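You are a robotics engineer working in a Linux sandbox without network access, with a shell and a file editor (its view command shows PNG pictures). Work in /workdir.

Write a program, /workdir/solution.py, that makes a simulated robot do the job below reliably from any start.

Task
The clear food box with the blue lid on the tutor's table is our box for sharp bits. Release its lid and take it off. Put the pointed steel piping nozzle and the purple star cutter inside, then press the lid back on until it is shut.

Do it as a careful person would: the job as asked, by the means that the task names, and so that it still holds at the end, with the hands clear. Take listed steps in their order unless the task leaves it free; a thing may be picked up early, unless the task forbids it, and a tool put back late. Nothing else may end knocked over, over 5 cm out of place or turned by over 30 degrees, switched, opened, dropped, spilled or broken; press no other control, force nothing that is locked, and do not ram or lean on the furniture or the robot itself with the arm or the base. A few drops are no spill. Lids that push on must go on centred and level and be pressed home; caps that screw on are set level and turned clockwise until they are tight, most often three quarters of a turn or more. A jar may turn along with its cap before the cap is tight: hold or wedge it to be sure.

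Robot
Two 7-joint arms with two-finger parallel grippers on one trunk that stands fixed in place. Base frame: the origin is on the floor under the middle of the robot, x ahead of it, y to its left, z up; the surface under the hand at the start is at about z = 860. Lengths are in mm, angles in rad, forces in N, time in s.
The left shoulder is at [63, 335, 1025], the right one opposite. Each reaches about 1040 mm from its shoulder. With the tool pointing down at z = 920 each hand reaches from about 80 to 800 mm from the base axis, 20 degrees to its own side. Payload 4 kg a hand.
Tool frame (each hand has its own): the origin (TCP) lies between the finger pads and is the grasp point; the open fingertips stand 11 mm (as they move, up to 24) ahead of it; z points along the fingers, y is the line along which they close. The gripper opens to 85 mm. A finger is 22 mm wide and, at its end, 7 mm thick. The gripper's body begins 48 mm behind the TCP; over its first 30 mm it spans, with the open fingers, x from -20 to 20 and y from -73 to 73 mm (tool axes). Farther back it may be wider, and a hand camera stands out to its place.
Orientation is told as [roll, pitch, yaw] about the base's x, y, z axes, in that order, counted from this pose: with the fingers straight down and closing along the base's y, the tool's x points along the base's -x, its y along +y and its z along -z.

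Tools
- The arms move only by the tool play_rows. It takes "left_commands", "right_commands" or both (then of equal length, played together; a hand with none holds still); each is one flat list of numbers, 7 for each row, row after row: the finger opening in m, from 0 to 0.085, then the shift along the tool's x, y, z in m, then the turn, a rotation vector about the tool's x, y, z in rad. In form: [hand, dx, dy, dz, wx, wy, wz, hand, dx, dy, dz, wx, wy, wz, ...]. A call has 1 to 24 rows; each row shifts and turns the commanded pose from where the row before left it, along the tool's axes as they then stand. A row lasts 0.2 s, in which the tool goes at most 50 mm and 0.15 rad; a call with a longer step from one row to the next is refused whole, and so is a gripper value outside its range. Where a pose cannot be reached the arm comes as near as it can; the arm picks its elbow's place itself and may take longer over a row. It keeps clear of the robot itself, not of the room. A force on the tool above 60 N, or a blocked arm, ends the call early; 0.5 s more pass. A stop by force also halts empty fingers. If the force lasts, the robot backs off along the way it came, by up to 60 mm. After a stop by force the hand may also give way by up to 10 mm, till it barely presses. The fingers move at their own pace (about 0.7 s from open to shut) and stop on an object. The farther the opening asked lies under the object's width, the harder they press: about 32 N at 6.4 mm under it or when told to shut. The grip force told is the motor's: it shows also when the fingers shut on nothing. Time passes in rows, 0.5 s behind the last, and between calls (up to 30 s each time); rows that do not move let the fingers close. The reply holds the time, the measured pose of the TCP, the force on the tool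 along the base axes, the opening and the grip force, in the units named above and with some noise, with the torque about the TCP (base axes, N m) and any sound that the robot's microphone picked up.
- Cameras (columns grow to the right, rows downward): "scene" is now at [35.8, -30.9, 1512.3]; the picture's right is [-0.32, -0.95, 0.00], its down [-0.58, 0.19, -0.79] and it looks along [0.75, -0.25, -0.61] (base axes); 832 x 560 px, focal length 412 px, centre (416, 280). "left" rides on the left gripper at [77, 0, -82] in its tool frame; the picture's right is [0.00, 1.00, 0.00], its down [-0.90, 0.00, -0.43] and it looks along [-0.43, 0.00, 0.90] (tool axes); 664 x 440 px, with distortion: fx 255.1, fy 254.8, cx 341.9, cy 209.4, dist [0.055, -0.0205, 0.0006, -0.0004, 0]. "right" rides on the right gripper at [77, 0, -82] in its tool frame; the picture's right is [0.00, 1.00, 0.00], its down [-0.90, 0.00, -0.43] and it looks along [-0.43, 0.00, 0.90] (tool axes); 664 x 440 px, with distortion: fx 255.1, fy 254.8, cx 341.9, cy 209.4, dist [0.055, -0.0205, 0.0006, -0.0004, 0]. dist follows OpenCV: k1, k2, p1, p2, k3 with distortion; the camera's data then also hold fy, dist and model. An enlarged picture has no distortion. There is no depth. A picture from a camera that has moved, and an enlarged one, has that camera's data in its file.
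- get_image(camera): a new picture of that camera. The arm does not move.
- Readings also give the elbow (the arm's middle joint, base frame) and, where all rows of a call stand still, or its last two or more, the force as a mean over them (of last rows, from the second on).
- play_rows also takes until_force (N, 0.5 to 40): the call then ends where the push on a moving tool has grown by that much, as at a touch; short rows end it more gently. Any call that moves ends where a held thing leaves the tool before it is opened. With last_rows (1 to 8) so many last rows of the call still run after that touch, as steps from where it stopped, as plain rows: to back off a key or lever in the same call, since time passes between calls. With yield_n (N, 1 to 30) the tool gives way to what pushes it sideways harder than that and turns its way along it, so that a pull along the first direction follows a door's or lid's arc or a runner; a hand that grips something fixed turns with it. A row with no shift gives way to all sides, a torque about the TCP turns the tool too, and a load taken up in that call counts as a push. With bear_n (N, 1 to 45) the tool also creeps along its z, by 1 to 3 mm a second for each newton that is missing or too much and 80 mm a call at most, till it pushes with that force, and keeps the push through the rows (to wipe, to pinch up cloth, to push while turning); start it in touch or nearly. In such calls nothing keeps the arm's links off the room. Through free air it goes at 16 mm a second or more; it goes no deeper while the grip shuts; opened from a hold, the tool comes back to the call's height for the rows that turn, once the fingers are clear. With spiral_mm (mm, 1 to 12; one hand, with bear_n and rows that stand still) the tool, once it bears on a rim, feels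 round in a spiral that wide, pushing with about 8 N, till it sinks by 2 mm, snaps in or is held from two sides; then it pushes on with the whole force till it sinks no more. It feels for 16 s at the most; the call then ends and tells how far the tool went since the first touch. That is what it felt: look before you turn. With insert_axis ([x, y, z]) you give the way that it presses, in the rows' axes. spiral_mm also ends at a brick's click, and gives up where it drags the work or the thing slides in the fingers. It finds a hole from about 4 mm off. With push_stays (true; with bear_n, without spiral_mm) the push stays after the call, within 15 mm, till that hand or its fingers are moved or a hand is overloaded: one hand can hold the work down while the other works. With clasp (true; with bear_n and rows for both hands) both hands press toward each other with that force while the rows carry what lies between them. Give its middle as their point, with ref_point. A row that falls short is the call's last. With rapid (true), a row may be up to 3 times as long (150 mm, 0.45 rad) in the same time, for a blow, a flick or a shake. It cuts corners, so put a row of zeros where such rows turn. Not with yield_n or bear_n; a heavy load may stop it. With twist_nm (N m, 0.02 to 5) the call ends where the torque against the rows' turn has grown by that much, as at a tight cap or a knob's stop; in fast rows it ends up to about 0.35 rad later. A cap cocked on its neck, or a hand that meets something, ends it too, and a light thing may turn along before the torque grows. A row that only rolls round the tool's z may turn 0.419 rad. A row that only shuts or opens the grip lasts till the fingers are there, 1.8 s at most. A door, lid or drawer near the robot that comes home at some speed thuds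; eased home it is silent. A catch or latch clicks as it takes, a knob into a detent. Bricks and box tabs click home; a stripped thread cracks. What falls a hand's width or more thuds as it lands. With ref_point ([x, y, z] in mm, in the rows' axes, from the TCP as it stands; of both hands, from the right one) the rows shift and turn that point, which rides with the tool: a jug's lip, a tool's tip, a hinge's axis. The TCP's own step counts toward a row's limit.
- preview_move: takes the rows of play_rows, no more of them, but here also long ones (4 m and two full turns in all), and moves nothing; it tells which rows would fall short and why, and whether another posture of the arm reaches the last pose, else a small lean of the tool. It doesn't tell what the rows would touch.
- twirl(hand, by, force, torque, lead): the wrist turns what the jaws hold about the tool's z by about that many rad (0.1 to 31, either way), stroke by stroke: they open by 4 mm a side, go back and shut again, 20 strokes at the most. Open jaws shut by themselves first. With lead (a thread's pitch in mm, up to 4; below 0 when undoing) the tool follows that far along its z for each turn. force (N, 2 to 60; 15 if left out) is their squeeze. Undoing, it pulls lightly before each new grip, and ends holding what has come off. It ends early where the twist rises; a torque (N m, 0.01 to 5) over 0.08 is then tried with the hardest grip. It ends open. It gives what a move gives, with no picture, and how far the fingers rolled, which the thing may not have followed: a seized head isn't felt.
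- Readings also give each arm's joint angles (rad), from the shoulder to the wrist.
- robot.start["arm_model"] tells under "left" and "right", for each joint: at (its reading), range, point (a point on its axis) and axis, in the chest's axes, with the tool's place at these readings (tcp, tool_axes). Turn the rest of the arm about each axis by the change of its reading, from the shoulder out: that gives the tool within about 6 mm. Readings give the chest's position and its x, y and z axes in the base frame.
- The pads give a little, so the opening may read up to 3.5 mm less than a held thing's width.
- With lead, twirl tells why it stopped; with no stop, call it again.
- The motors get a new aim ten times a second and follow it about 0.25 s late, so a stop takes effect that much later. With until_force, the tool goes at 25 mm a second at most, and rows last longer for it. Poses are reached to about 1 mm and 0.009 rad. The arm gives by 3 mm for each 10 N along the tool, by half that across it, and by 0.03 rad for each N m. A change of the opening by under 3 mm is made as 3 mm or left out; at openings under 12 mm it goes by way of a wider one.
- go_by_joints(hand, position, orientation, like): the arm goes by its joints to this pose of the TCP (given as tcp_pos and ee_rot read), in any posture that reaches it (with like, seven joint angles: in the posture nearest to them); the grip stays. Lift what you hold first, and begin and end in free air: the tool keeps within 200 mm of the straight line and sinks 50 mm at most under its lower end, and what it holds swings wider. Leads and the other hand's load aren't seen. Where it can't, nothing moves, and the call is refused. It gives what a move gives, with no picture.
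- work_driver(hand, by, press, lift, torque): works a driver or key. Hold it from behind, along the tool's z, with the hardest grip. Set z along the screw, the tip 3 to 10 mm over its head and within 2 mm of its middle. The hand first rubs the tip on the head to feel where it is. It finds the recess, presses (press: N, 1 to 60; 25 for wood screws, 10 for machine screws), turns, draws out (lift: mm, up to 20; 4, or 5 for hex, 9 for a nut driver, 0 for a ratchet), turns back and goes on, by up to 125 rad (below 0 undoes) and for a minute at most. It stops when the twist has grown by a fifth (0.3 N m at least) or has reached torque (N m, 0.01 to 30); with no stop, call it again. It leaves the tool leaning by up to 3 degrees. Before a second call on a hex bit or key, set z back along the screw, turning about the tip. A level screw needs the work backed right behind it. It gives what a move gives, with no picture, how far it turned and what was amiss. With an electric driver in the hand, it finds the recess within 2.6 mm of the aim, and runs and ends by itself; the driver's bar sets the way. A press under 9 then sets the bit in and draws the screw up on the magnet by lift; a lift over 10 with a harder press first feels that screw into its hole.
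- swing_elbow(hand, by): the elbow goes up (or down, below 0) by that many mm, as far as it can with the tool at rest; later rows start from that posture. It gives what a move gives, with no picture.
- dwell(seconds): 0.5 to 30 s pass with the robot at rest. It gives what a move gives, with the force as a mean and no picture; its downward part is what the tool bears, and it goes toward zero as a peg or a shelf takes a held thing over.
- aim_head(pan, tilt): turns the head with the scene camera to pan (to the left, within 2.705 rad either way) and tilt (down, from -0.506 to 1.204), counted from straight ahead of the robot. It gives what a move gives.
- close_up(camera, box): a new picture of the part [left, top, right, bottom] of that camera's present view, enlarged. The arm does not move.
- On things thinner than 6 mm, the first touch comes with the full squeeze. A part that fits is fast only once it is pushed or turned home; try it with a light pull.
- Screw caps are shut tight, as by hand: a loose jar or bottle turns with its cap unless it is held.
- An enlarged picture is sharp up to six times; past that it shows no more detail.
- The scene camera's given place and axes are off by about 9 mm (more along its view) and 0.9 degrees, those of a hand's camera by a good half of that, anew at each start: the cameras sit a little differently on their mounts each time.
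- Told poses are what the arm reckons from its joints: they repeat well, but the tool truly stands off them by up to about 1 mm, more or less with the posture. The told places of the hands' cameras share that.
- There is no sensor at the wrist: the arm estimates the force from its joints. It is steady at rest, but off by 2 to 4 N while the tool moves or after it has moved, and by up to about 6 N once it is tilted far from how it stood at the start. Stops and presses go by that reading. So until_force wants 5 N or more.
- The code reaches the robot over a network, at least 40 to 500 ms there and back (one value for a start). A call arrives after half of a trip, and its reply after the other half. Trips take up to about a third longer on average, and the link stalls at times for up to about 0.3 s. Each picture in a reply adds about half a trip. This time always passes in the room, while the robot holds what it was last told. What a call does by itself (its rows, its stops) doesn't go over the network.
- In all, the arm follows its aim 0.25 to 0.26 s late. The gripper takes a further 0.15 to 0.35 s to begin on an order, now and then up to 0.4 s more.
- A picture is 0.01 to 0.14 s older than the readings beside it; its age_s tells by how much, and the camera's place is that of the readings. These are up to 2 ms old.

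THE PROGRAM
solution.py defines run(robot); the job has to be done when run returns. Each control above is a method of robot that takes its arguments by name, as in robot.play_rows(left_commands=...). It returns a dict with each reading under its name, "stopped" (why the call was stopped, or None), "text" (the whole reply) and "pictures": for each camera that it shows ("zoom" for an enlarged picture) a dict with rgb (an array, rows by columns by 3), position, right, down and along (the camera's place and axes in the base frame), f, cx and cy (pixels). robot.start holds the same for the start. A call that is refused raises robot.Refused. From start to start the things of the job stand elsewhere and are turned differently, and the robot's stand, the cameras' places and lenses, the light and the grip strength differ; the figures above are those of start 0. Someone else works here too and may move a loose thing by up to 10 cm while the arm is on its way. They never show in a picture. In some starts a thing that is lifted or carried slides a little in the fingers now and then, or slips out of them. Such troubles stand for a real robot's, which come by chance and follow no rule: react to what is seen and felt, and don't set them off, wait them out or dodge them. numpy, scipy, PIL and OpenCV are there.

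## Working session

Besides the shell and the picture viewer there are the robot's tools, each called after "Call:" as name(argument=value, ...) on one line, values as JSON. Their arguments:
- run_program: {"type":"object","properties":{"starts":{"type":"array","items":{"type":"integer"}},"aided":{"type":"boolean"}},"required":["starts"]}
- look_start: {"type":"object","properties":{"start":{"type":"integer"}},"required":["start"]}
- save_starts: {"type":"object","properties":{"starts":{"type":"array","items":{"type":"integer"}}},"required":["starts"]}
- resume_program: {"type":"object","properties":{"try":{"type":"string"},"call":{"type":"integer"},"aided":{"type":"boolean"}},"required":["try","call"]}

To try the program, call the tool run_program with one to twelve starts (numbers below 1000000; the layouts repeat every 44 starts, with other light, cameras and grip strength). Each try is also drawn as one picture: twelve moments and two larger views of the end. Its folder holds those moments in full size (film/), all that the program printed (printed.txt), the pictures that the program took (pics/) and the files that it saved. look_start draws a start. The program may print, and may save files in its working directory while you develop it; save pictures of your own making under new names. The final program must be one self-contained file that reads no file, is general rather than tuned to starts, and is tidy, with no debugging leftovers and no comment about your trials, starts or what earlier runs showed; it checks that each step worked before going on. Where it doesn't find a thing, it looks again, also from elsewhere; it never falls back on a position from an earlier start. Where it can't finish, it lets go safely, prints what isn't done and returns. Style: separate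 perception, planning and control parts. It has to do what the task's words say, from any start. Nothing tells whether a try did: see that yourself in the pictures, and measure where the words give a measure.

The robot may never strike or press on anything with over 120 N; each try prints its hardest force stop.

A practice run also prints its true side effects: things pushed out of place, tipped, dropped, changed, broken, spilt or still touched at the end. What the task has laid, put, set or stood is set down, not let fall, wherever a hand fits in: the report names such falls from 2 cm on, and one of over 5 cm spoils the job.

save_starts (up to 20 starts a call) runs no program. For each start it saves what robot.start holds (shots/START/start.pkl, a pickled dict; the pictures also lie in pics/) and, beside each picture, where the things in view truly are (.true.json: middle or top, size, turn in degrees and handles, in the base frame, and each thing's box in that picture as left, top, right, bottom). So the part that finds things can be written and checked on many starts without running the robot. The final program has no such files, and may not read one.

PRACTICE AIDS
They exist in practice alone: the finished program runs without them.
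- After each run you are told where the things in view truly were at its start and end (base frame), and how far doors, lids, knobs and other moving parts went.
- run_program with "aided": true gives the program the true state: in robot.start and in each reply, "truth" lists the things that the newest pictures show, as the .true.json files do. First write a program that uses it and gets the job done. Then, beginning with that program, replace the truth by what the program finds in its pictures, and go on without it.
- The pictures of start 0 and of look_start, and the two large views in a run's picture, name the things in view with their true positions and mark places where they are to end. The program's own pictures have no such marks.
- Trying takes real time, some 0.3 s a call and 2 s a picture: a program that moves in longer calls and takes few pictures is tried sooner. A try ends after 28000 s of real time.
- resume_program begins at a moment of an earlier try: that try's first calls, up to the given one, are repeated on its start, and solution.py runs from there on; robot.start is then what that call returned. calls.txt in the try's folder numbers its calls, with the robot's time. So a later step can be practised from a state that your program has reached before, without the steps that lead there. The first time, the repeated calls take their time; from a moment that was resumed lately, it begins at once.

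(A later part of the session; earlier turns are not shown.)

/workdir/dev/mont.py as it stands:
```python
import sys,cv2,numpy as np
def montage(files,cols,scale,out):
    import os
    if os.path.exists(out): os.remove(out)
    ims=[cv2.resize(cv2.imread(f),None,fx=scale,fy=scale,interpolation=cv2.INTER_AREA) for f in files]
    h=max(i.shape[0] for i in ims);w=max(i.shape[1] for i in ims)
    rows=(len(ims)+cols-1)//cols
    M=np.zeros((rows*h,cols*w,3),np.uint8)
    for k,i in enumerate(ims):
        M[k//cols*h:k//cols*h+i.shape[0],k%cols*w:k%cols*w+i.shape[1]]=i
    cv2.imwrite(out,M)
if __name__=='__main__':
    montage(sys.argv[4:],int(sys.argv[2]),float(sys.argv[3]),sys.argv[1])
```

View /tmp/m.png

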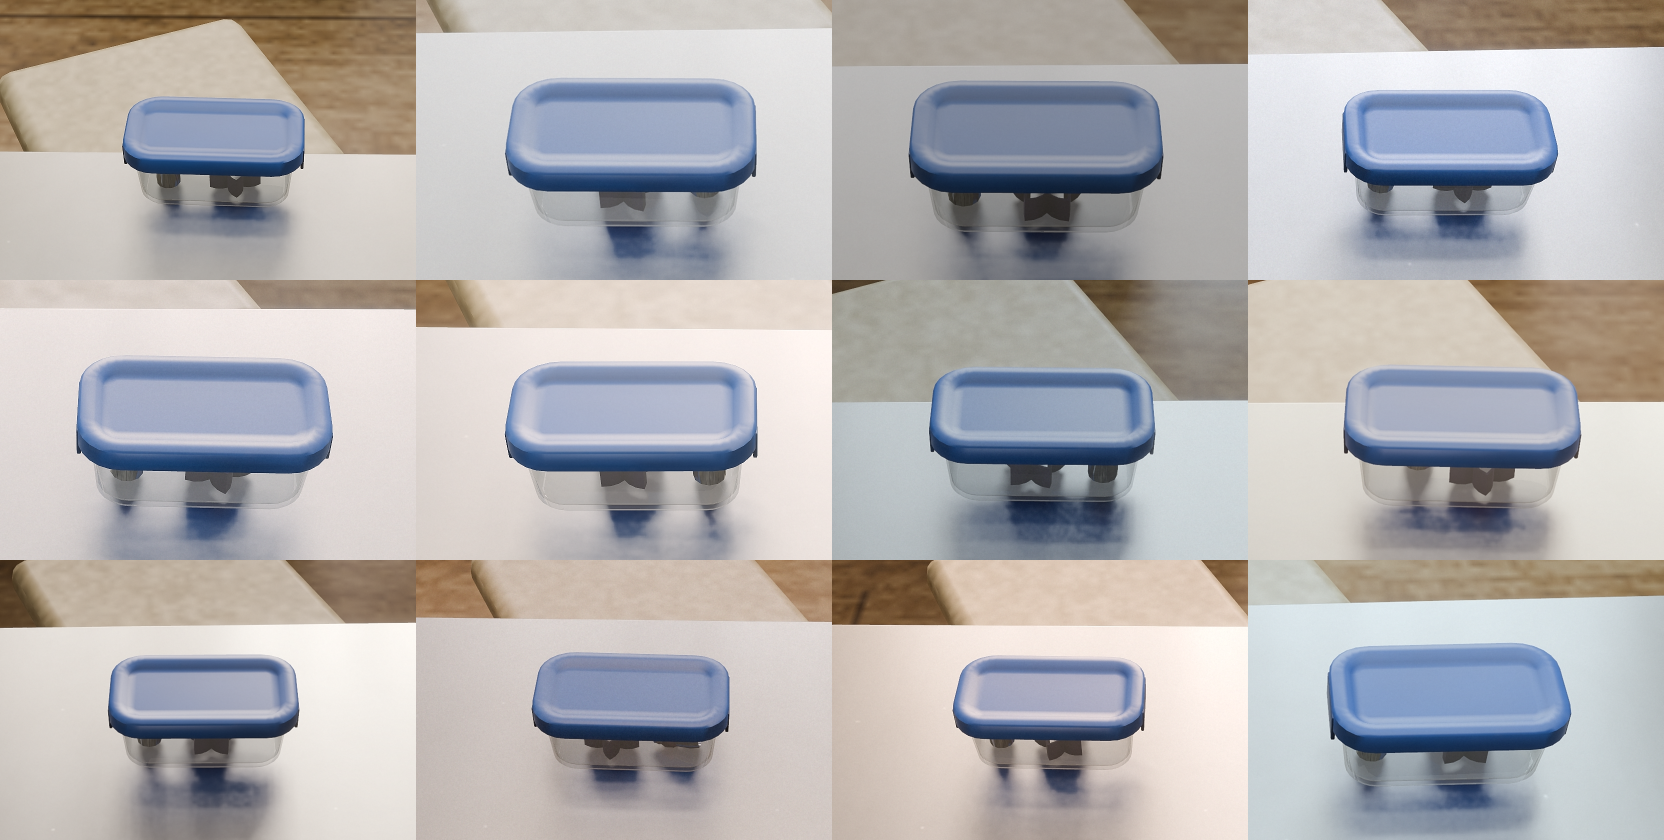

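View /workdir/runs/095_start8009/film.png

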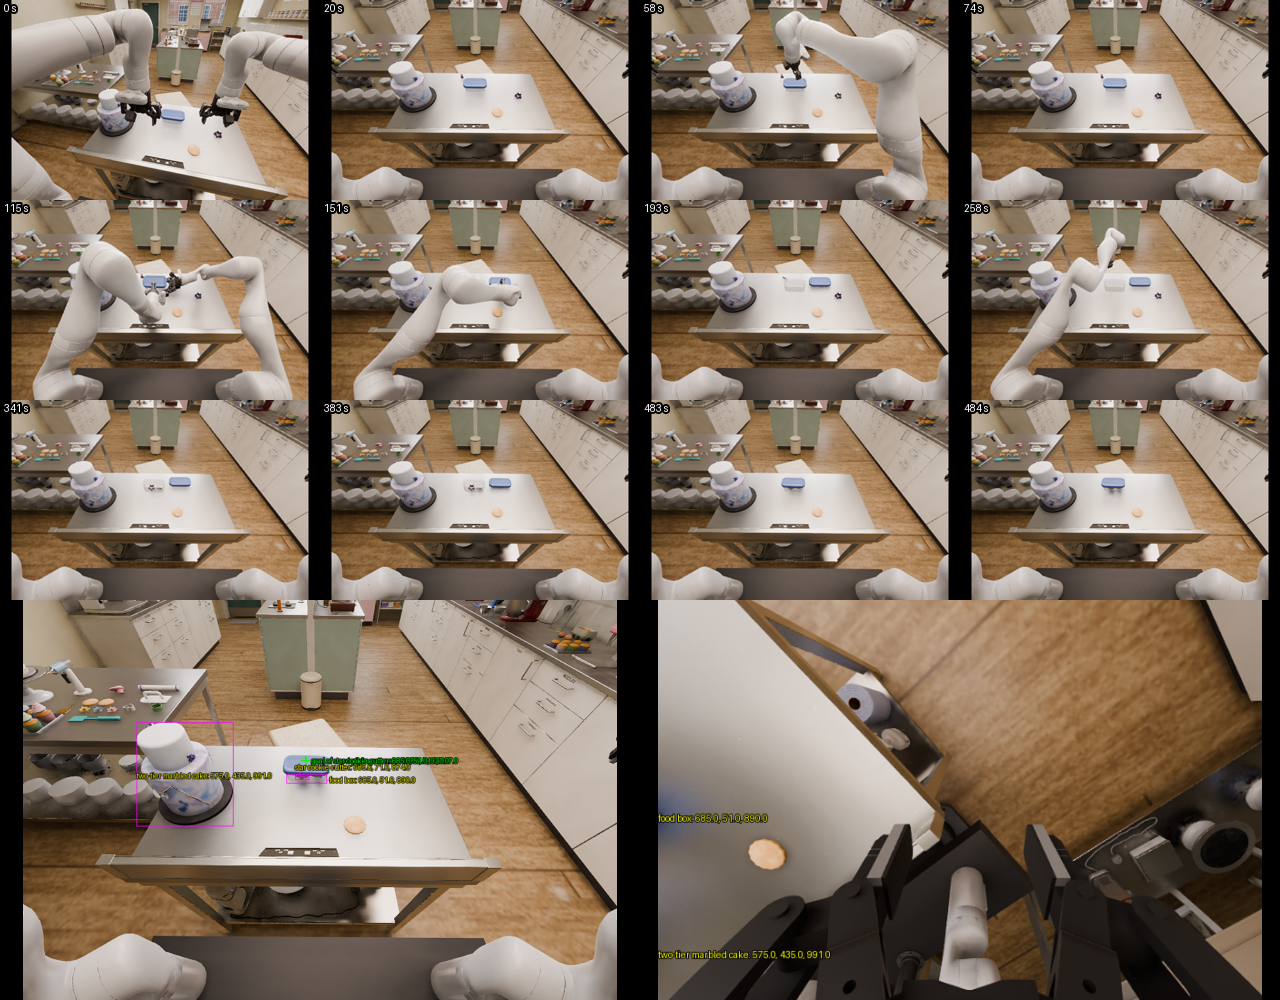

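```bash
cd /workdir && grep -n -iE "shut|press|sound|snap" src/d_control.py src/e_job.py | head -70; echo ------; sed -n '/def press_lid/,/^    def [a-z_]*(/p' src/e_job.py | head -80; echo -----; tail -120 src/e_job.py
```

```text
src/d_control.py:24:        self.sounds = []
src/d_control.py:32:        self.sounds += re.findall(r'heard: (\w+)', reply['text'])
src/d_control.py:98:        """Shut the fingers on something of a known width."""
src/d_control.py:101:            raise Trouble(f'the {hand} fingers shut to {self.gap(hand):.0f} mm instead of {width:.0f}')
src/d_control.py:111:    def press(self, hand, force):
src/e_job.py:13:    """Looks at the table, does the step that is due, and repeats that until the box is shut."""
src/e_job.py:26:        return steps + ['the lid is not shut'] * (not self.tracker.lid_shut)
src/e_job.py:48:        if self.tracker.lid_shut or loose and lid_is_seated(scene.lid):
src/e_job.py:51:            self.press_lid()
src/e_job.py:157:        """Find out how each camera sits on its mount, with the shut lid as the mark."""
src/e_job.py:164:        self.tracker.measure_head_camera(self.eyes.lid(self.eyes.look('scene'), LID_SHUT_Z, ANYHOW))
src/e_job.py:168:        """Look at the shut lid from far and near, with the hand rolled either way."""
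src/e_job.py:174:            sightings.append(self.eyes.lid(self.eyes.look(hand), LID_SHUT_Z, ANYHOW))
src/e_job.py:183:            covered = name == 'box' and (self.tracker.lid_shut or not lid_is_parked(scene))
src/e_job.py:211:            if self.tracker.lid_shut:
src/e_job.py:260:        shut = body.tool(hand) @ inverse(grip)
src/e_job.py:262:            if self.tracker.lid_shut:
src/e_job.py:264:        if self.tracker.lid_shut:
src/e_job.py:266:        return raised(shut, LID_RESTING_Z - LID_SHUT_Z)
src/e_job.py:483:    def press_lid(self):
src/e_job.py:484:        """Press the seated lid's middle with shut fingers until it snaps home. A lid that does not comes off."""
src/e_job.py:486:        plan = self.approach('lid', lambda: self.planner.press(scene))
src/e_job.py:489:            body.press(plan.hand, 34.0)
src/e_job.py:491:            if self.tracker.lid_shut:
src/e_job.py:578:    print('Not done: ' + ', '.join(undone) + '.' if undone else 'Done: both sharp bits are in the shut box.')
------
    def press_lid(self):
        """Press the seated lid's middle with shut fingers until it snaps home. A lid that does not comes off."""
        body, scene = self.body, self.scene
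        plan = self.approach('lid', lambda: self.planner.press(scene))
        if lid_is_seated(scene.lid):
            self.poise_over_lid(plan)
            body.press(plan.hand, 34.0)
            self.draw_back(plan)
            if self.tracker.lid_shut:
                return
            body.jaws(plan.hand, WIDE_OPEN)
            self.tracker.locate('lid', self.eyes.look(plan.hand))
        if lid_is_seated(scene.lid):
            self.open_box()
        else:
            self.park_lid()

    # ---------------------------------------------------------------------------------
    # The sharp bits

    def take(self, name, make_plan):
-----
        for _ in range(2):
            stages = seating(shift(*pushed) @ seat)
            body.trace(hand, stages @ held, CREEPING)
            held = self.tracker.lid_in_hand(hand, held)
            lid = body.tool(hand) @ inverse(held)
            self.scene.place_box(lid)
            if held_up(lid, stages[-1]) < 3:
                self.settle_lid(hand, levelled(lid, LID_RESTING_Z), held, pushed)
                return True
            if held_up(lid, stages[-1]) > 7.5:
                break
            pushed = (stages[-1] - seat)[:3, 3] * [1, 1, 0]
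        body.move(hand, self.unhook_lid(hand, lid, held), SLOW)
        return False

    def settle_lid(self, hand, seat, held, pushed):
        """Draw the box back by the lid as far as a second try has pushed it, and let go."""
        body, seat = self.body, shift(*-pushed) @ seat
        body.move(hand, raised(seat, 1) @ held, 2 * CREEPING)
        body.feel(hand, raised(seat, -0.5) @ held)
        self.scene.place_box(seat)
        body.jaws(hand, LID_JAWS)
        self.leave_lid(hand, levelled(body.tool(hand) @ inverse(held), LID_RESTING_Z))

    def press_lid(self):
        """Press the seated lid's middle with shut fingers until it snaps home. A lid that does not comes off."""
        body, scene = self.body, self.scene
        plan = self.approach('lid', lambda: self.planner.press(scene))
        if lid_is_seated(scene.lid):
            self.poise_over_lid(plan)
            body.press(plan.hand, 34.0)
            self.draw_back(plan)
            if self.tracker.lid_shut:
                return
            body.jaws(plan.hand, WIDE_OPEN)
            self.tracker.locate('lid', self.eyes.look(plan.hand))
        if lid_is_seated(scene.lid):
            self.open_box()
        else:
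            self.park_lid()

    # ---------------------------------------------------------------------------------
    # The sharp bits

    def take(self, name, make_plan):
        """Grip a sharp bit from above. Returns the plan that takes it on."""
        body = self.body
        plan = self.approach(name, make_plan, (10, 4))
        body.move(plan.hand, plan.poses[1], SLOW)
        if body.feel(plan.hand, plan.poses[2], SLOW, 8.0) and apart(body.tool(plan.hand), plan.poses[2])[0] > 4.5:
            raise Trouble(f'the fingers touch something before they are round the {name}')
        body.grip(plan.hand, grips_for(name, self.scene).width, 6)
        return plan

    def carry(self, plan):
        """Lift what the hand holds and bring it over its spot."""
        for tool in plan.poses[3:5]:
            self.body.move(plan.hand, tool, STEADY)
            if not self.body.holds(plan.hand):
                raise Trouble(f'the {plan.hand} hand lost what it held')

    def set_down(self, name, plan, floor):
        """Lower a thing until it touches, let go of it and draw back. Returns False if it touches too soon."""
        body, hand = self.body, plan.hand
        down = raised(plan.poses[5], TABLE_Z + floor - plan.spot[2, 3])
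        body.move(hand, plan.poses[4], SLOW, exactly=True)
        if not body.feel(hand, raised(down, 12), SLOW):
            body.feel(hand, raised(down, -1.5))
        if body.tool(hand)[2, 3] - down[2, 3] > 30:
            body.move(hand, plan.poses[4], SLOW)
            return False
        body.jaws(hand, body.gap(hand) + 6)
        body.move(hand, plan.poses[6], SLOW)
        setattr(self.scene, name, levelled(plan.spot, floor))
        return True

    def set_aside(self, name, **wishes):
        plan = self.take(name, lambda: self.planner.aside(self.scene, name, **wishes))
        self.carry(plan)
        if not self.set_down(name, plan, 0):
            raise Trouble(f'something is in the way under the {name}')

    def put_in(self, name):
        """Put a sharp bit into the box and see that it is there."""
        scene, planner = self.scene, self.planner
        if over_box(scene, getattr(scene, name), 12):
            self.search(name)
            if over_box(scene, getattr(scene, name)):
                scene.boxed |= {name}
                return
        if planner.to_box(scene, name) is None:
            self.prepare_route(name)
            return
        plan = self.take(name, lambda: planner.to_box(scene, name))
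        self.bring_into_box(name, plan)
        self.tracker.check_boxed(name, self.eyes.look(plan.hand))

    def bring_into_box(self, name, plan):
        """Carry a sharp bit over the box and set it down there, by a new route if the box has moved."""
        scene = self.scene
        for _ in range(3):
            planned = scene.box
            self.carry(plan)
            if not self.tracker.locate('box', self.eyes.look(plan.hand)):
                self.tracker.locate('box', self.eyes.look('scene'))
            moved = scene.box @ inverse(planned)
            set_right = replace(plan, poses=moved @ plan.poses, spot=moved @ plan.spot)
            if apart(planned, scene.box)[0] < 10 and self.set_down(name, set_right, BOX_FLOOR_Z):
                return
            plan = self.route_from_here(self.planner.to_box, name, plan.hand, plan.grip)
            if plan is None:
                raise Trouble(f'there is no free route for the {name}')
        raise Trouble(f'the {name} does not go into the box')


def run(robot):
    job = Job(robot)
    job.work()
    undone = job.undone()
    print('Not done: ' + ', '.join(undone) + '.' if undone else 'Done: both sharp bits are in the shut box.')
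```

```bash
cd /workdir && tail -25 runs/094_start11000/log.txt | cut -c1-260; for r in runs/09[234]_*; do echo "$r $(grep -ciE 'click|snap|thud' $r/log.txt)"; done | awk '{print $2}' | sort | uniq -c; cmp solution.py runs/095_start8009/solution.py && echo same
```

```text
 342.9    #206 play r 7  [612.3, -15.3, 931.8] [-0.985, -0.005, 1.594] F [0.0, -0.2, -0.6] M [0.22, -0.26, -0.14] gap 28.9  
 344.7    #207 play r 6  [549.6, -16.8, 973.1] [-0.985, -0.005, 1.594] F [1.5, 0.6, -0.5] M [-0.06, -0.1, -0.19] gap 28.9  
 347.8    #208 go_b r 0  [682.1, -56.6, 1092.8] [-1.0, 0.035, 2.056] F [-0.5, 0.6, 0.2] M [-0.13, 0.08, -0.33] gap 28.9  
 351.1    #209 go_b r 0  [645.0, -309.1, 1158.5] [-0.637, 0.328, 2.418] F [-2.3, -0.3, -0.5] M [0.02, -0.27, -0.41] gap 28.9  
 354.4    #210 go_b r 0  [358.6, -579.2, 1221.5] [-0.005, 0.142, 2.444] F [-0.6, -0.2, -1.0] M [0.01, -0.02, -0.07] gap 28.9  
 354.4 >> survey #210
 354.4       fit lid [0.99, 0.85, 0.99]
 354.4  =  lid scene (691.2 -13.8 914.0 y-88.8 t0.5)  truth None
 354.4 >> press_lid #212
 357.0    #213 play r 1  [358.3, -578.9, 1221.2] [0.0, 0.147, 2.445] F [-0.8, -0.6, 0.3] M [0.1, -0.07, -0.06] gap 85.2  
 360.7    #214 go_b r 0  [673.0, -19.8, 1049.5] [0.0, 0.297, -2.789] F [-1.0, 0.7, 0.7] M [-0.05, -0.22, -0.02] gap 85.2  
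 360.7  -  plan right cost 0.5 None [0.48, 0.73, 0.0, 0.81, 0.04, 1.3, -0.14] [0.47, 0.74, -0.03, 0.8, 0.06, 1.31, -0.15]
 360.7       fit lid [1.0, 1.0, 1.0]
 360.7  =  lid right (692.5 -13.7 911.6 y-88.6 t0.8)  truth None
 363.0    #217 play r 1  [673.1, -19.9, 1050.9] [-0.004, 0.299, -2.789] F [-1.5, 1.0, 1.2] M [-0.18, -0.22, -0.15] gap 0.0  
 364.8    #218 play r 6  [687.6, -17.6, 968.2] [-0.009, 0.279, -2.801] F [-2.4, -0.9, 1.1] M [0.07, -0.23, -0.19] gap 0.0  
 369.3    #219 play r 24 {'until_force': 34.0} [690.7, -15.9, 950.1] [-0.012, 0.304, -2.801] F [-1.8, -1.3, 5.0] M [0.05, -0.09, -0.09] gap 0.0 STOP stopped in row 20 (right hand): the force on the tool changed by as much as was asked; the ['heard: snap']
 370.7    #220 play r 4  [687.3, -16.7, 966.9] [-0.017, 0.288, -2.794] F [0.9, -0.7, -0.8] M [0.07, -0.02, -0.15] gap 0.0  
 372.5    #221 play r 6  [677.3, -20.4, 1048.1] [-0.012, 0.277, -2.793] F [-0.9, -0.3, -1.3] M [0.13, -0.23, -0.16] gap 0.0  
 376.3    #222 go_b r 0  [358.5, -579.5, 1220.9] [-0.005, 0.141, 2.44] F [0.5, -0.3, 0.3] M [0.12, 0.0, -0.01] gap 0.0  
 376.3 >> survey #222
 376.3       fit lid [1.0, 1.0, 1.0]
 376.3  =  lid scene (692.5 -13.7 911.6 y-88.6 t0.8)  truth None
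 376.3 PRINT Done: both sharp bits are in the shut box.
 376.3 END cpu 40 calls 224
     36 1
same
```

```bash
cd /workdir && grep -n -A8 "def lid_shut" solution.py; grep -n "sounds" solution.py; sed -n 10,75p src/e_job.py
```

```text
781:    def lid_shut(self):
782-        """The lid starts shut; it pops whenever it lets go and snaps whenever it shuts."""
783-        return [sound for sound in ['snap', *self.body.sounds] if sound in ('pop', 'snap')][-1] == 'snap'
784-
785-    def measure_hand_camera(self, hand, sightings):
786-        """Set a hand's camera right, and with it the lid's pose, from several sightings of the shut lid.
787-
788-        One sighting that does not agree with the others is left out.
789-        """
783:        return [sound for sound in ['snap', *self.body.sounds] if sound in ('pop', 'snap')][-1] == 'snap'
1636:        self.sounds = []
1644:        self.sounds += re.findall(r'heard: (\w+)', reply['text'])


class Job:
    """Looks at the table, does the step that is due, and repeats that until the box is shut."""

    def __init__(self, robot):
        self.body = Body(robot)
        self.scene = Scene(table=AHEAD)
        self.eyes = Eyes(self.body, self.scene)
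        self.tracker = Tracker(self.body, self.eyes, self.scene)
        self.planner = Planner(robot.start, self.body.posture)
        self.begun = []

    def undone(self):
        """What is still to do, in words."""
        steps = [f'the {name} is not in the box' for name in SHARP_BITS if name not in self.scene.boxed]
        return steps + ['the lid is not shut'] * (not self.tracker.lid_shut)

    def work(self):
        for attempt in range(ATTEMPTS):
            self.begun = []
            try:
                self.stow()
                if self.tracker.unmeasured:
                    self.measure_cameras(OUTLOOKS[attempt % len(OUTLOOKS)])
                self.survey()
                if not self.undone():
                    return
                self.next_step()
            except (Trouble, *DEAD_ENDS) as trouble:
                print(f'Trouble: {trouble}.')
                self.planner.shunned += self.begun[-1:]
                self.let_go()

    def next_step(self):
        """Do what is due, going by how things now stand."""
        scene = self.scene
        loose = [name for name in SHARP_BITS if name not in scene.boxed]
        if self.tracker.lid_shut or loose and lid_is_seated(scene.lid):
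            self.open_box()
        elif over_box(scene, scene.lid) and not loose:
            self.press_lid()
        elif not lid_is_parked(scene) or any(lid_covers(scene, name) for name in loose):
            self.park_lid()
        elif loose:
            self.put_in(loose[0])
        else:
            self.put_lid_on()

    # ---------------------------------------------------------------------------------
    # Getting about

    def travel(self, hand, goal, other_arm=None):
        """Bring the empty hand to a posture."""
        stops = self.planner.way(hand, goal, self.body.openings[hand], self.scene, other_arm)
        if stops is None:
            raise Trouble(f'there is no free way for the {hand} arm')
        for stop in stops:
            now = self.body.posture(hand)
            for posture in np.linspace(now, stop, int(np.abs(stop - now)[:6].max() / 1.2) + 2)[1:]:
                self.body.swing(hand, self.planner.arms[hand].forward(posture[None])[0][0], posture)

    def stow(self, hands=HANDS, other_arm=None):
        """Take the arms out to the sides, clear of the table and of the head's view."""
        for hand in hands:
            if np.abs(self.body.posture(hand) - STOWED).max() > 0.15:
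```

```bash
cd /workdir && for s in 8001 8009 8008 8005; do echo == $s; ls runs/095_start$s/pics | tr '\n' ' ' | cut -c1-1800; echo; done
```

```text
== 8001
000_left.json 000_left.png 000_right.json 000_right.png 000_scene.json 000_scene.png 006_scene.json 006_scene.png 007_scene.json 007_scene.png 008_zoom.json 008_zoom.png 013_left.json 013_left.png 014_zoom.json 014_zoom.png 017_left.json 017_left.png 018_zoom.json 018_zoom.png 020_left.json 020_left.png 023_left.json 023_left.png 024_zoom.json 024_zoom.png 030_right.json 030_right.png 031_zoom.json 031_zoom.png 034_right.json 034_right.png 035_zoom.json 035_zoom.png 037_right.json 037_right.png 040_right.json 040_right.png 042_scene.json 042_scene.png 043_zoom.json 043_zoom.png 045_scene.json 045_scene.png 046_scene.json 046_scene.png 047_zoom.json 047_zoom.png 048_zoom.json 048_zoom.png 049_zoom.json 049_zoom.png 052_right.json 052_right.png 053_zoom.json 053_zoom.png 055_right.json 055_right.png 056_zoom.json 056_zoom.png 066_left.json 066_left.png 067_zoom.json 067_zoom.png 088_left.json 088_left.png 100_scene.json 100_scene.png 101_zoom.json 101_zoom.png 102_zoom.json 102_zoom.png 103_zoom.json 103_zoom.png 104_zoom.json 104_zoom.png 105_zoom.json 105_zoom.png 110_left.json 110_left.png 111_zoom.json 111_zoom.png 113_left.json 113_left.png 114_zoom.json 114_zoom.png 123_scene.json 123_scene.png 124_zoom.json 124_zoom.png 125_zoom.json 125_zoom.png 126_zoom.json 126_zoom.png 127_zoom.json 127_zoom.png 128_zoom.json 128_zoom.png 133_left.json 133_left.png 134_zoom.json 134_zoom.png 136_left.json 136_left.png 137_zoom.json 137_zoom.png 144_left.json 144_left.png 145_scene.json 145_scene.png 146_zoom.json 146_zoom.png 147_zoom.json 147_zoom.png 155_left.json 155_left.png 156_zoom.json 156_zoom.png 159_scene.json 159_scene.png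 160_zoom.json 160_zoom.png 161_zoom.json 161_zoom.png 162_zoom.json 162_zoom.png 163_zoom.json 163_zoom.png 166_right.json 166_right.png 167_zoom.

== 8009
000_left.json 000_left.png 000_right.json 000_right.png 000_scene.json 000_scene.png 007_scene.json 007_scene.png 008_scene.json 008_scene.png 009_zoom.json 009_zoom.png 014_left.json 014_left.png 015_zoom.json 015_zoom.png 018_left.json 018_left.png 019_zoom.json 019_zoom.png 021_left.json 021_left.png 022_zoom.json 022_zoom.png 025_left.json 025_left.png 031_right.json 031_right.png 033_zoom.json 033_zoom.png 036_right.json 036_right.png 037_zoom.json 037_zoom.png 039_right.json 039_right.png 042_right.json 042_right.png 044_scene.json 044_scene.png 045_zoom.json 045_zoom.png 047_scene.json 047_scene.png 048_scene.json 048_scene.png 049_zoom.json 049_zoom.png 050_zoom.json 050_zoom.png 051_zoom.json 051_zoom.png 054_right.json 054_right.png 055_zoom.json 055_zoom.png 057_right.json 057_right.png 058_zoom.json 058_zoom.png 069_left.json 069_left.png 070_zoom.json 070_zoom.png 090_left.json 090_left.png 104_scene.json 104_scene.png 105_zoom.json 105_zoom.png 106_zoom.json 106_zoom.png 107_zoom.json 107_zoom.png 108_zoom.json 108_zoom.png 109_zoom.json 109_zoom.png 114_left.json 114_left.png 115_zoom.json 115_zoom.png 117_left.json 117_left.png 118_zoom.json 118_zoom.png 129_scene.json 129_scene.png 130_zoom.json 130_zoom.png 131_zoom.json 131_zoom.png 132_zoom.json 132_zoom.png 133_zoom.json 133_zoom.png 134_zoom.json 134_zoom.png 139_left.json 139_left.png 140_zoom.json 140_zoom.png 143_left.json 143_left.png 144_zoom.json 144_zoom.png 147_left.json 147_left.png 148_zoom.json 148_zoom.png 153_left.json 153_left.png 154_zoom.json 154_zoom.png 156_left.json 156_left.png 157_zoom.json 157_zoom.png 164_left.json 164_left.png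 165_scene.json 165_scene.png 166_zoom.json 166_zoom.png 167_zoom.json 167_zoom.png 177_left.json 177_left.png 178_zoom.json 178_zoom.png 181_scene.jso

== 8008
000_left.json 000_left.png 000_right.json 000_right.png 000_scene.json 000_scene.png 006_scene.json 006_scene.png 007_scene.json 007_scene.png 008_zoom.json 008_zoom.png 013_left.json 013_left.png 014_zoom.json 014_zoom.png 017_left.json 017_left.png 018_zoom.json 018_zoom.png 020_left.json 020_left.png 021_zoom.json 021_zoom.png 024_left.json 024_left.png 030_right.json 030_right.png 031_zoom.json 031_zoom.png 034_right.json 034_right.png 035_zoom.json 035_zoom.png 038_right.json 038_right.png 041_right.json 041_right.png 043_scene.json 043_scene.png 044_zoom.json 044_zoom.png 046_scene.json 046_scene.png 047_scene.json 047_scene.png 048_zoom.json 048_zoom.png 049_zoom.json 049_zoom.png 050_zoom.json 050_zoom.png 053_right.json 053_right.png 054_zoom.json 054_zoom.png 055_zoom.json 055_zoom.png 056_zoom.json 056_zoom.png 063_left.json 063_left.png 064_zoom.json 064_zoom.png 065_zoom.json 065_zoom.png 071_right.json 071_right.png 072_zoom.json 072_zoom.png 077_right.json 077_right.png 078_zoom.json 078_zoom.png 080_right.json 080_right.png 081_zoom.json 081_zoom.png 098_scene.json 098_scene.png 099_zoom.json 099_zoom.png 100_zoom.json 100_zoom.png 101_zoom.json 101_zoom.png 105_right.json 105_right.png 106_zoom.json 106_zoom.png 108_right.json 108_right.png 109_zoom.json 109_zoom.png 119_left.json 119_left.png 120_zoom.json 120_zoom.png 138_left.json 138_left.png 150_scene.json 150_scene.png 151_zoom.json 151_zoom.png 152_zoom.json 152_zoom.png 153_zoom.json 153_zoom.png 154_zoom.json 154_zoom.png 155_zoom.json 155_zoom.png 160_right.json 160_right.png 161_zoom.json 161_zoom.png 163_right.json 163_right.png 164_zoom.json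 164_zoom.png 171_right.json 171_right.png 172_zoom.json 172_zoom.png 182_right.json 182_right.png 183_zoom.json 183_zoom.png 184_zoom.json 184_zoom.png

== 8005
000_left.json 000_left.png 000_right.json 000_right.png 000_scene.json 000_scene.png 007_scene.json 007_scene.png 008_scene.json 008_scene.png 009_zoom.json 009_zoom.png 014_left.json 014_left.png 015_zoom.json 015_zoom.png 018_left.json 018_left.png 019_zoom.json 019_zoom.png 021_left.json 021_left.png 024_left.json 024_left.png 032_right.json 032_right.png 033_zoom.json 033_zoom.png 036_right.json 036_right.png 037_zoom.json 037_zoom.png 039_right.json 039_right.png 042_right.json 042_right.png 046_scene.json 046_scene.png 047_zoom.json 047_zoom.png 049_scene.json 049_scene.png 050_scene.json 050_scene.png 051_zoom.json 051_zoom.png 052_zoom.json 052_zoom.png 053_zoom.json 053_zoom.png 056_right.json 056_right.png 057_zoom.json 057_zoom.png 059_right.json 059_right.png 060_zoom.json 060_zoom.png 074_scene.json 074_scene.png 075_zoom.json 075_zoom.png 076_zoom.json 076_zoom.png 077_zoom.json 077_zoom.png 082_left.json 082_left.png 083_zoom.json 083_zoom.png 086_left.json 086_left.png 087_zoom.json 087_zoom.png 104_scene.json 104_scene.png 105_zoom.json 105_zoom.png 106_zoom.json 106_zoom.png 107_zoom.json 107_zoom.png 110_right.json 110_right.png 111_zoom.json 111_zoom.png 113_right.json 113_right.png 114_zoom.json 114_zoom.png 123_left.json 123_left.png 124_zoom.json 124_zoom.png 143_left.json 143_left.png 155_scene.json 155_scene.png 156_zoom.json 156_zoom.png 157_zoom.json 157_zoom.png 158_zoom.json 158_zoom.png 159_zoom.json 159_zoom.png 160_zoom.json 160_zoom.png 165_left.json 165_left.png 166_zoom.json 166_zoom.png 168_left.json 168_left.png 169_zoom.json 169_zoom.png 176_left.json 176_left.png 177_zoom.json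 177_zoom.png 185_left.json 185_left.png 186_zoom.json 186_zoom.png 187_zoom.json 187_zoom.png 190_scene.json 190_scene.png 191_zoom.json 191_zoom.png 192_zoo
```

```bash
cd /workdir && a=runs/095_start8001/pics; b=runs/095_start8009/pics; ./py dev/mont.py /tmp/m2.png 4 0.5 $a/114_zoom.png $a/123_scene.png $a/134_zoom.png $a/156_zoom.png $b/118_zoom.png $b/129_scene.png $b/140_zoom.png $b/154_zoom.png $b/165_scene.png $b/178_zoom.png $b/181_scene.png $b/$(ls $b | grep zoom.png | sort -n | awk -F_ '$1>181' | head -1); ls $b | grep png | awk -F_ '$1>178' | tr '\n' ' '; sed -n 108,185p runs/095_start8009/calls.txt | awk '{printf "%s:%s ", $1,$4}'
```

```text
181_scene.png 182_zoom.png 183_zoom.png 184_zoom.png 185_zoom.png 188_right.png 189_zoom.png 191_right.png 192_zoom.png 199_right.png 200_zoom.png 209_right.png 210_zoom.png 211_zoom.png 215_scene.png 216_zoom.png 217_zoom.png 218_zoom.png 222_left.png 223_zoom.png 228_left.png 229_zoom.png 236_left.png 243_scene.png 244_zoom.png 245_zoom.png 246_zoom.png 250_left.png 251_zoom.png 256_left.png 257_zoom.png 264_left.png 267_left.png 274_left.png 277_left.png 288_scene.png 289_zoom.png 293_left.png 294_zoom.png 303_scene.png 304_zoom.png 108:close_up 109:close_up 110:close_up 111:close_up 112:play_rows 113:go_by_joints 114:go_by_joints 115:get_image 116:close_up 117:play_rows 118:go_by_joints 119:get_image 120:close_up 121:play_rows 122:get_image 123:close_up 124:play_rows 125:play_rows 126:go_by_joints 127:get_image 128:close_up 129:play_rows 130:get_image 131:close_up 132:play_rows 133:play_rows 134:play_rows 135:play_rows 136:play_rows 137:get_image 138:get_image 139:close_up 140:close_up 141:play_rows 142:play_rows 143:play_rows 144:play_rows 145:play_rows 146:play_rows 147:play_rows 148:play_rows 149:get_image 150:close_up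 151:go_by_joints 152:go_by_joints 153:get_image 154:close_up 155:close_up 156:close_up 157:close_up 158:play_rows 159:go_by_joints 160:get_image 161:close_up 162:play_rows 163:get_image 164:close_up 165:play_rows 166:play_rows 167:play_rows 168:play_rows 169:play_rows 170:get_image 171:close_up 172:play_rows 173:play_rows 174:play_rows 175:play_rows 176:play_rows 177:play_rows 178:play_rows 179:get_image 180:close_up 181:close_up 182:go_by_joints 183:go_by_joints 184:get_image 185:close_up 
```

View /tmp/m2.png

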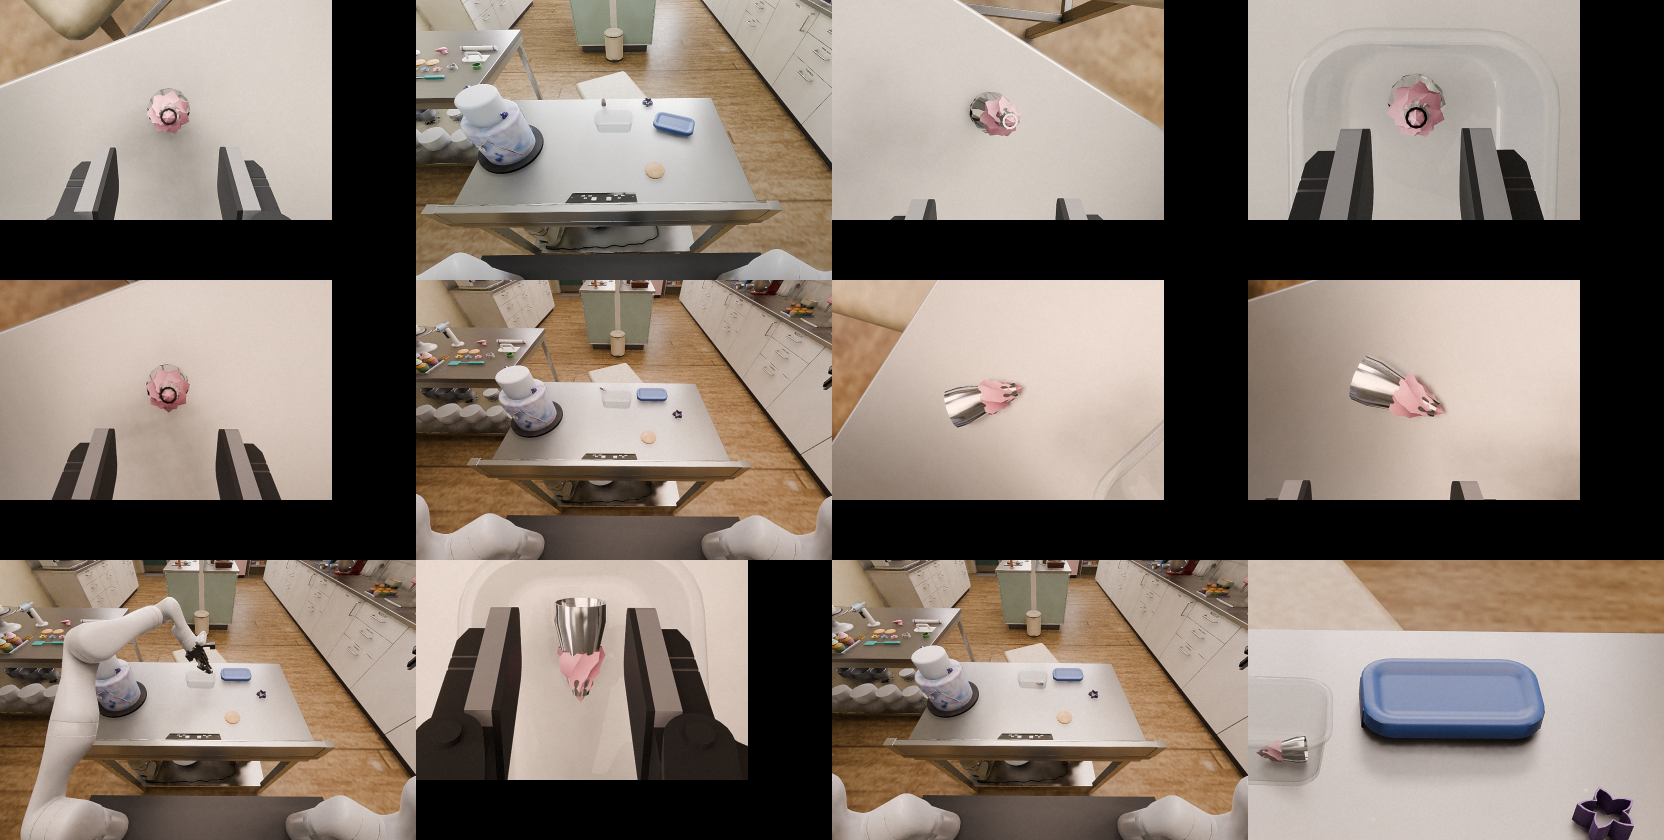

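```bash
cd /workdir && b=runs/095_start8009/pics; ./py dev/mont.py /tmp/m3.png 4 0.5 $b/215_scene.png $b/229_zoom.png $b/236_left.png $b/243_scene.png $b/244_zoom.png $b/251_zoom.png $b/264_left.png $b/304_zoom.png; cmp solution.py final_095.py && echo "solution.py is the tested final"
```

```text
solution.py is the tested final
```

View /tmp/m3.png

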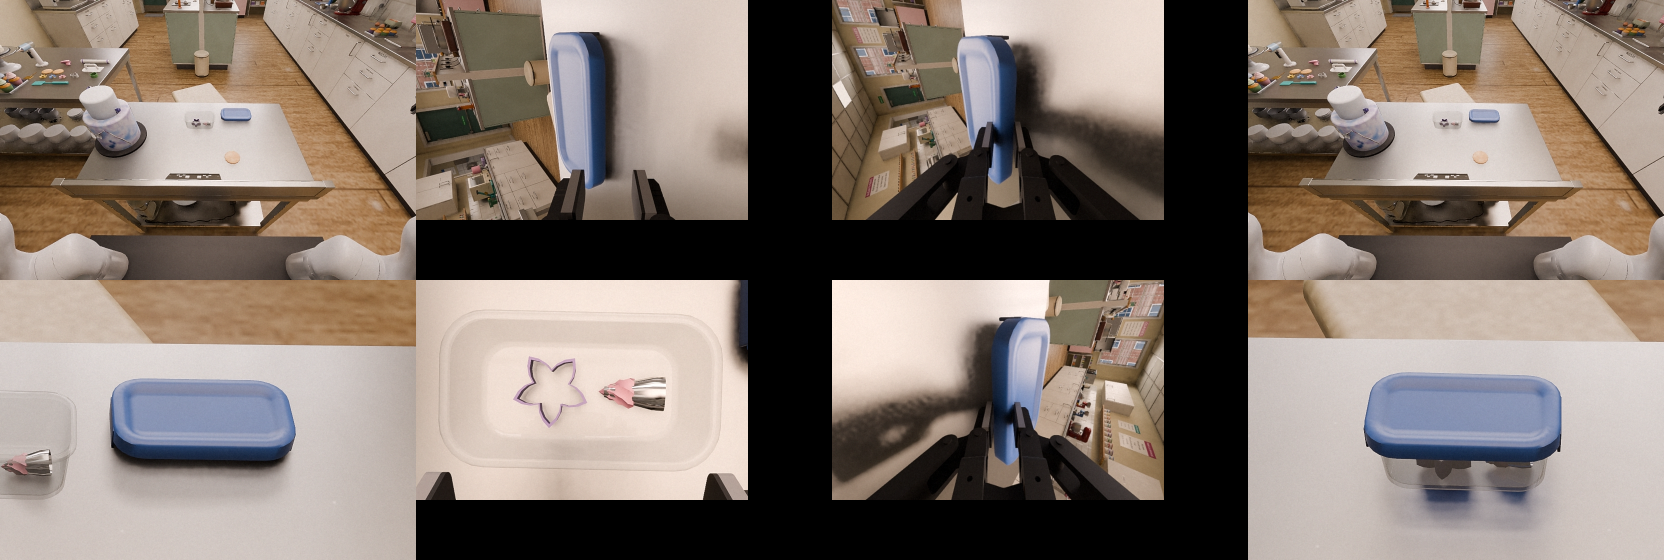

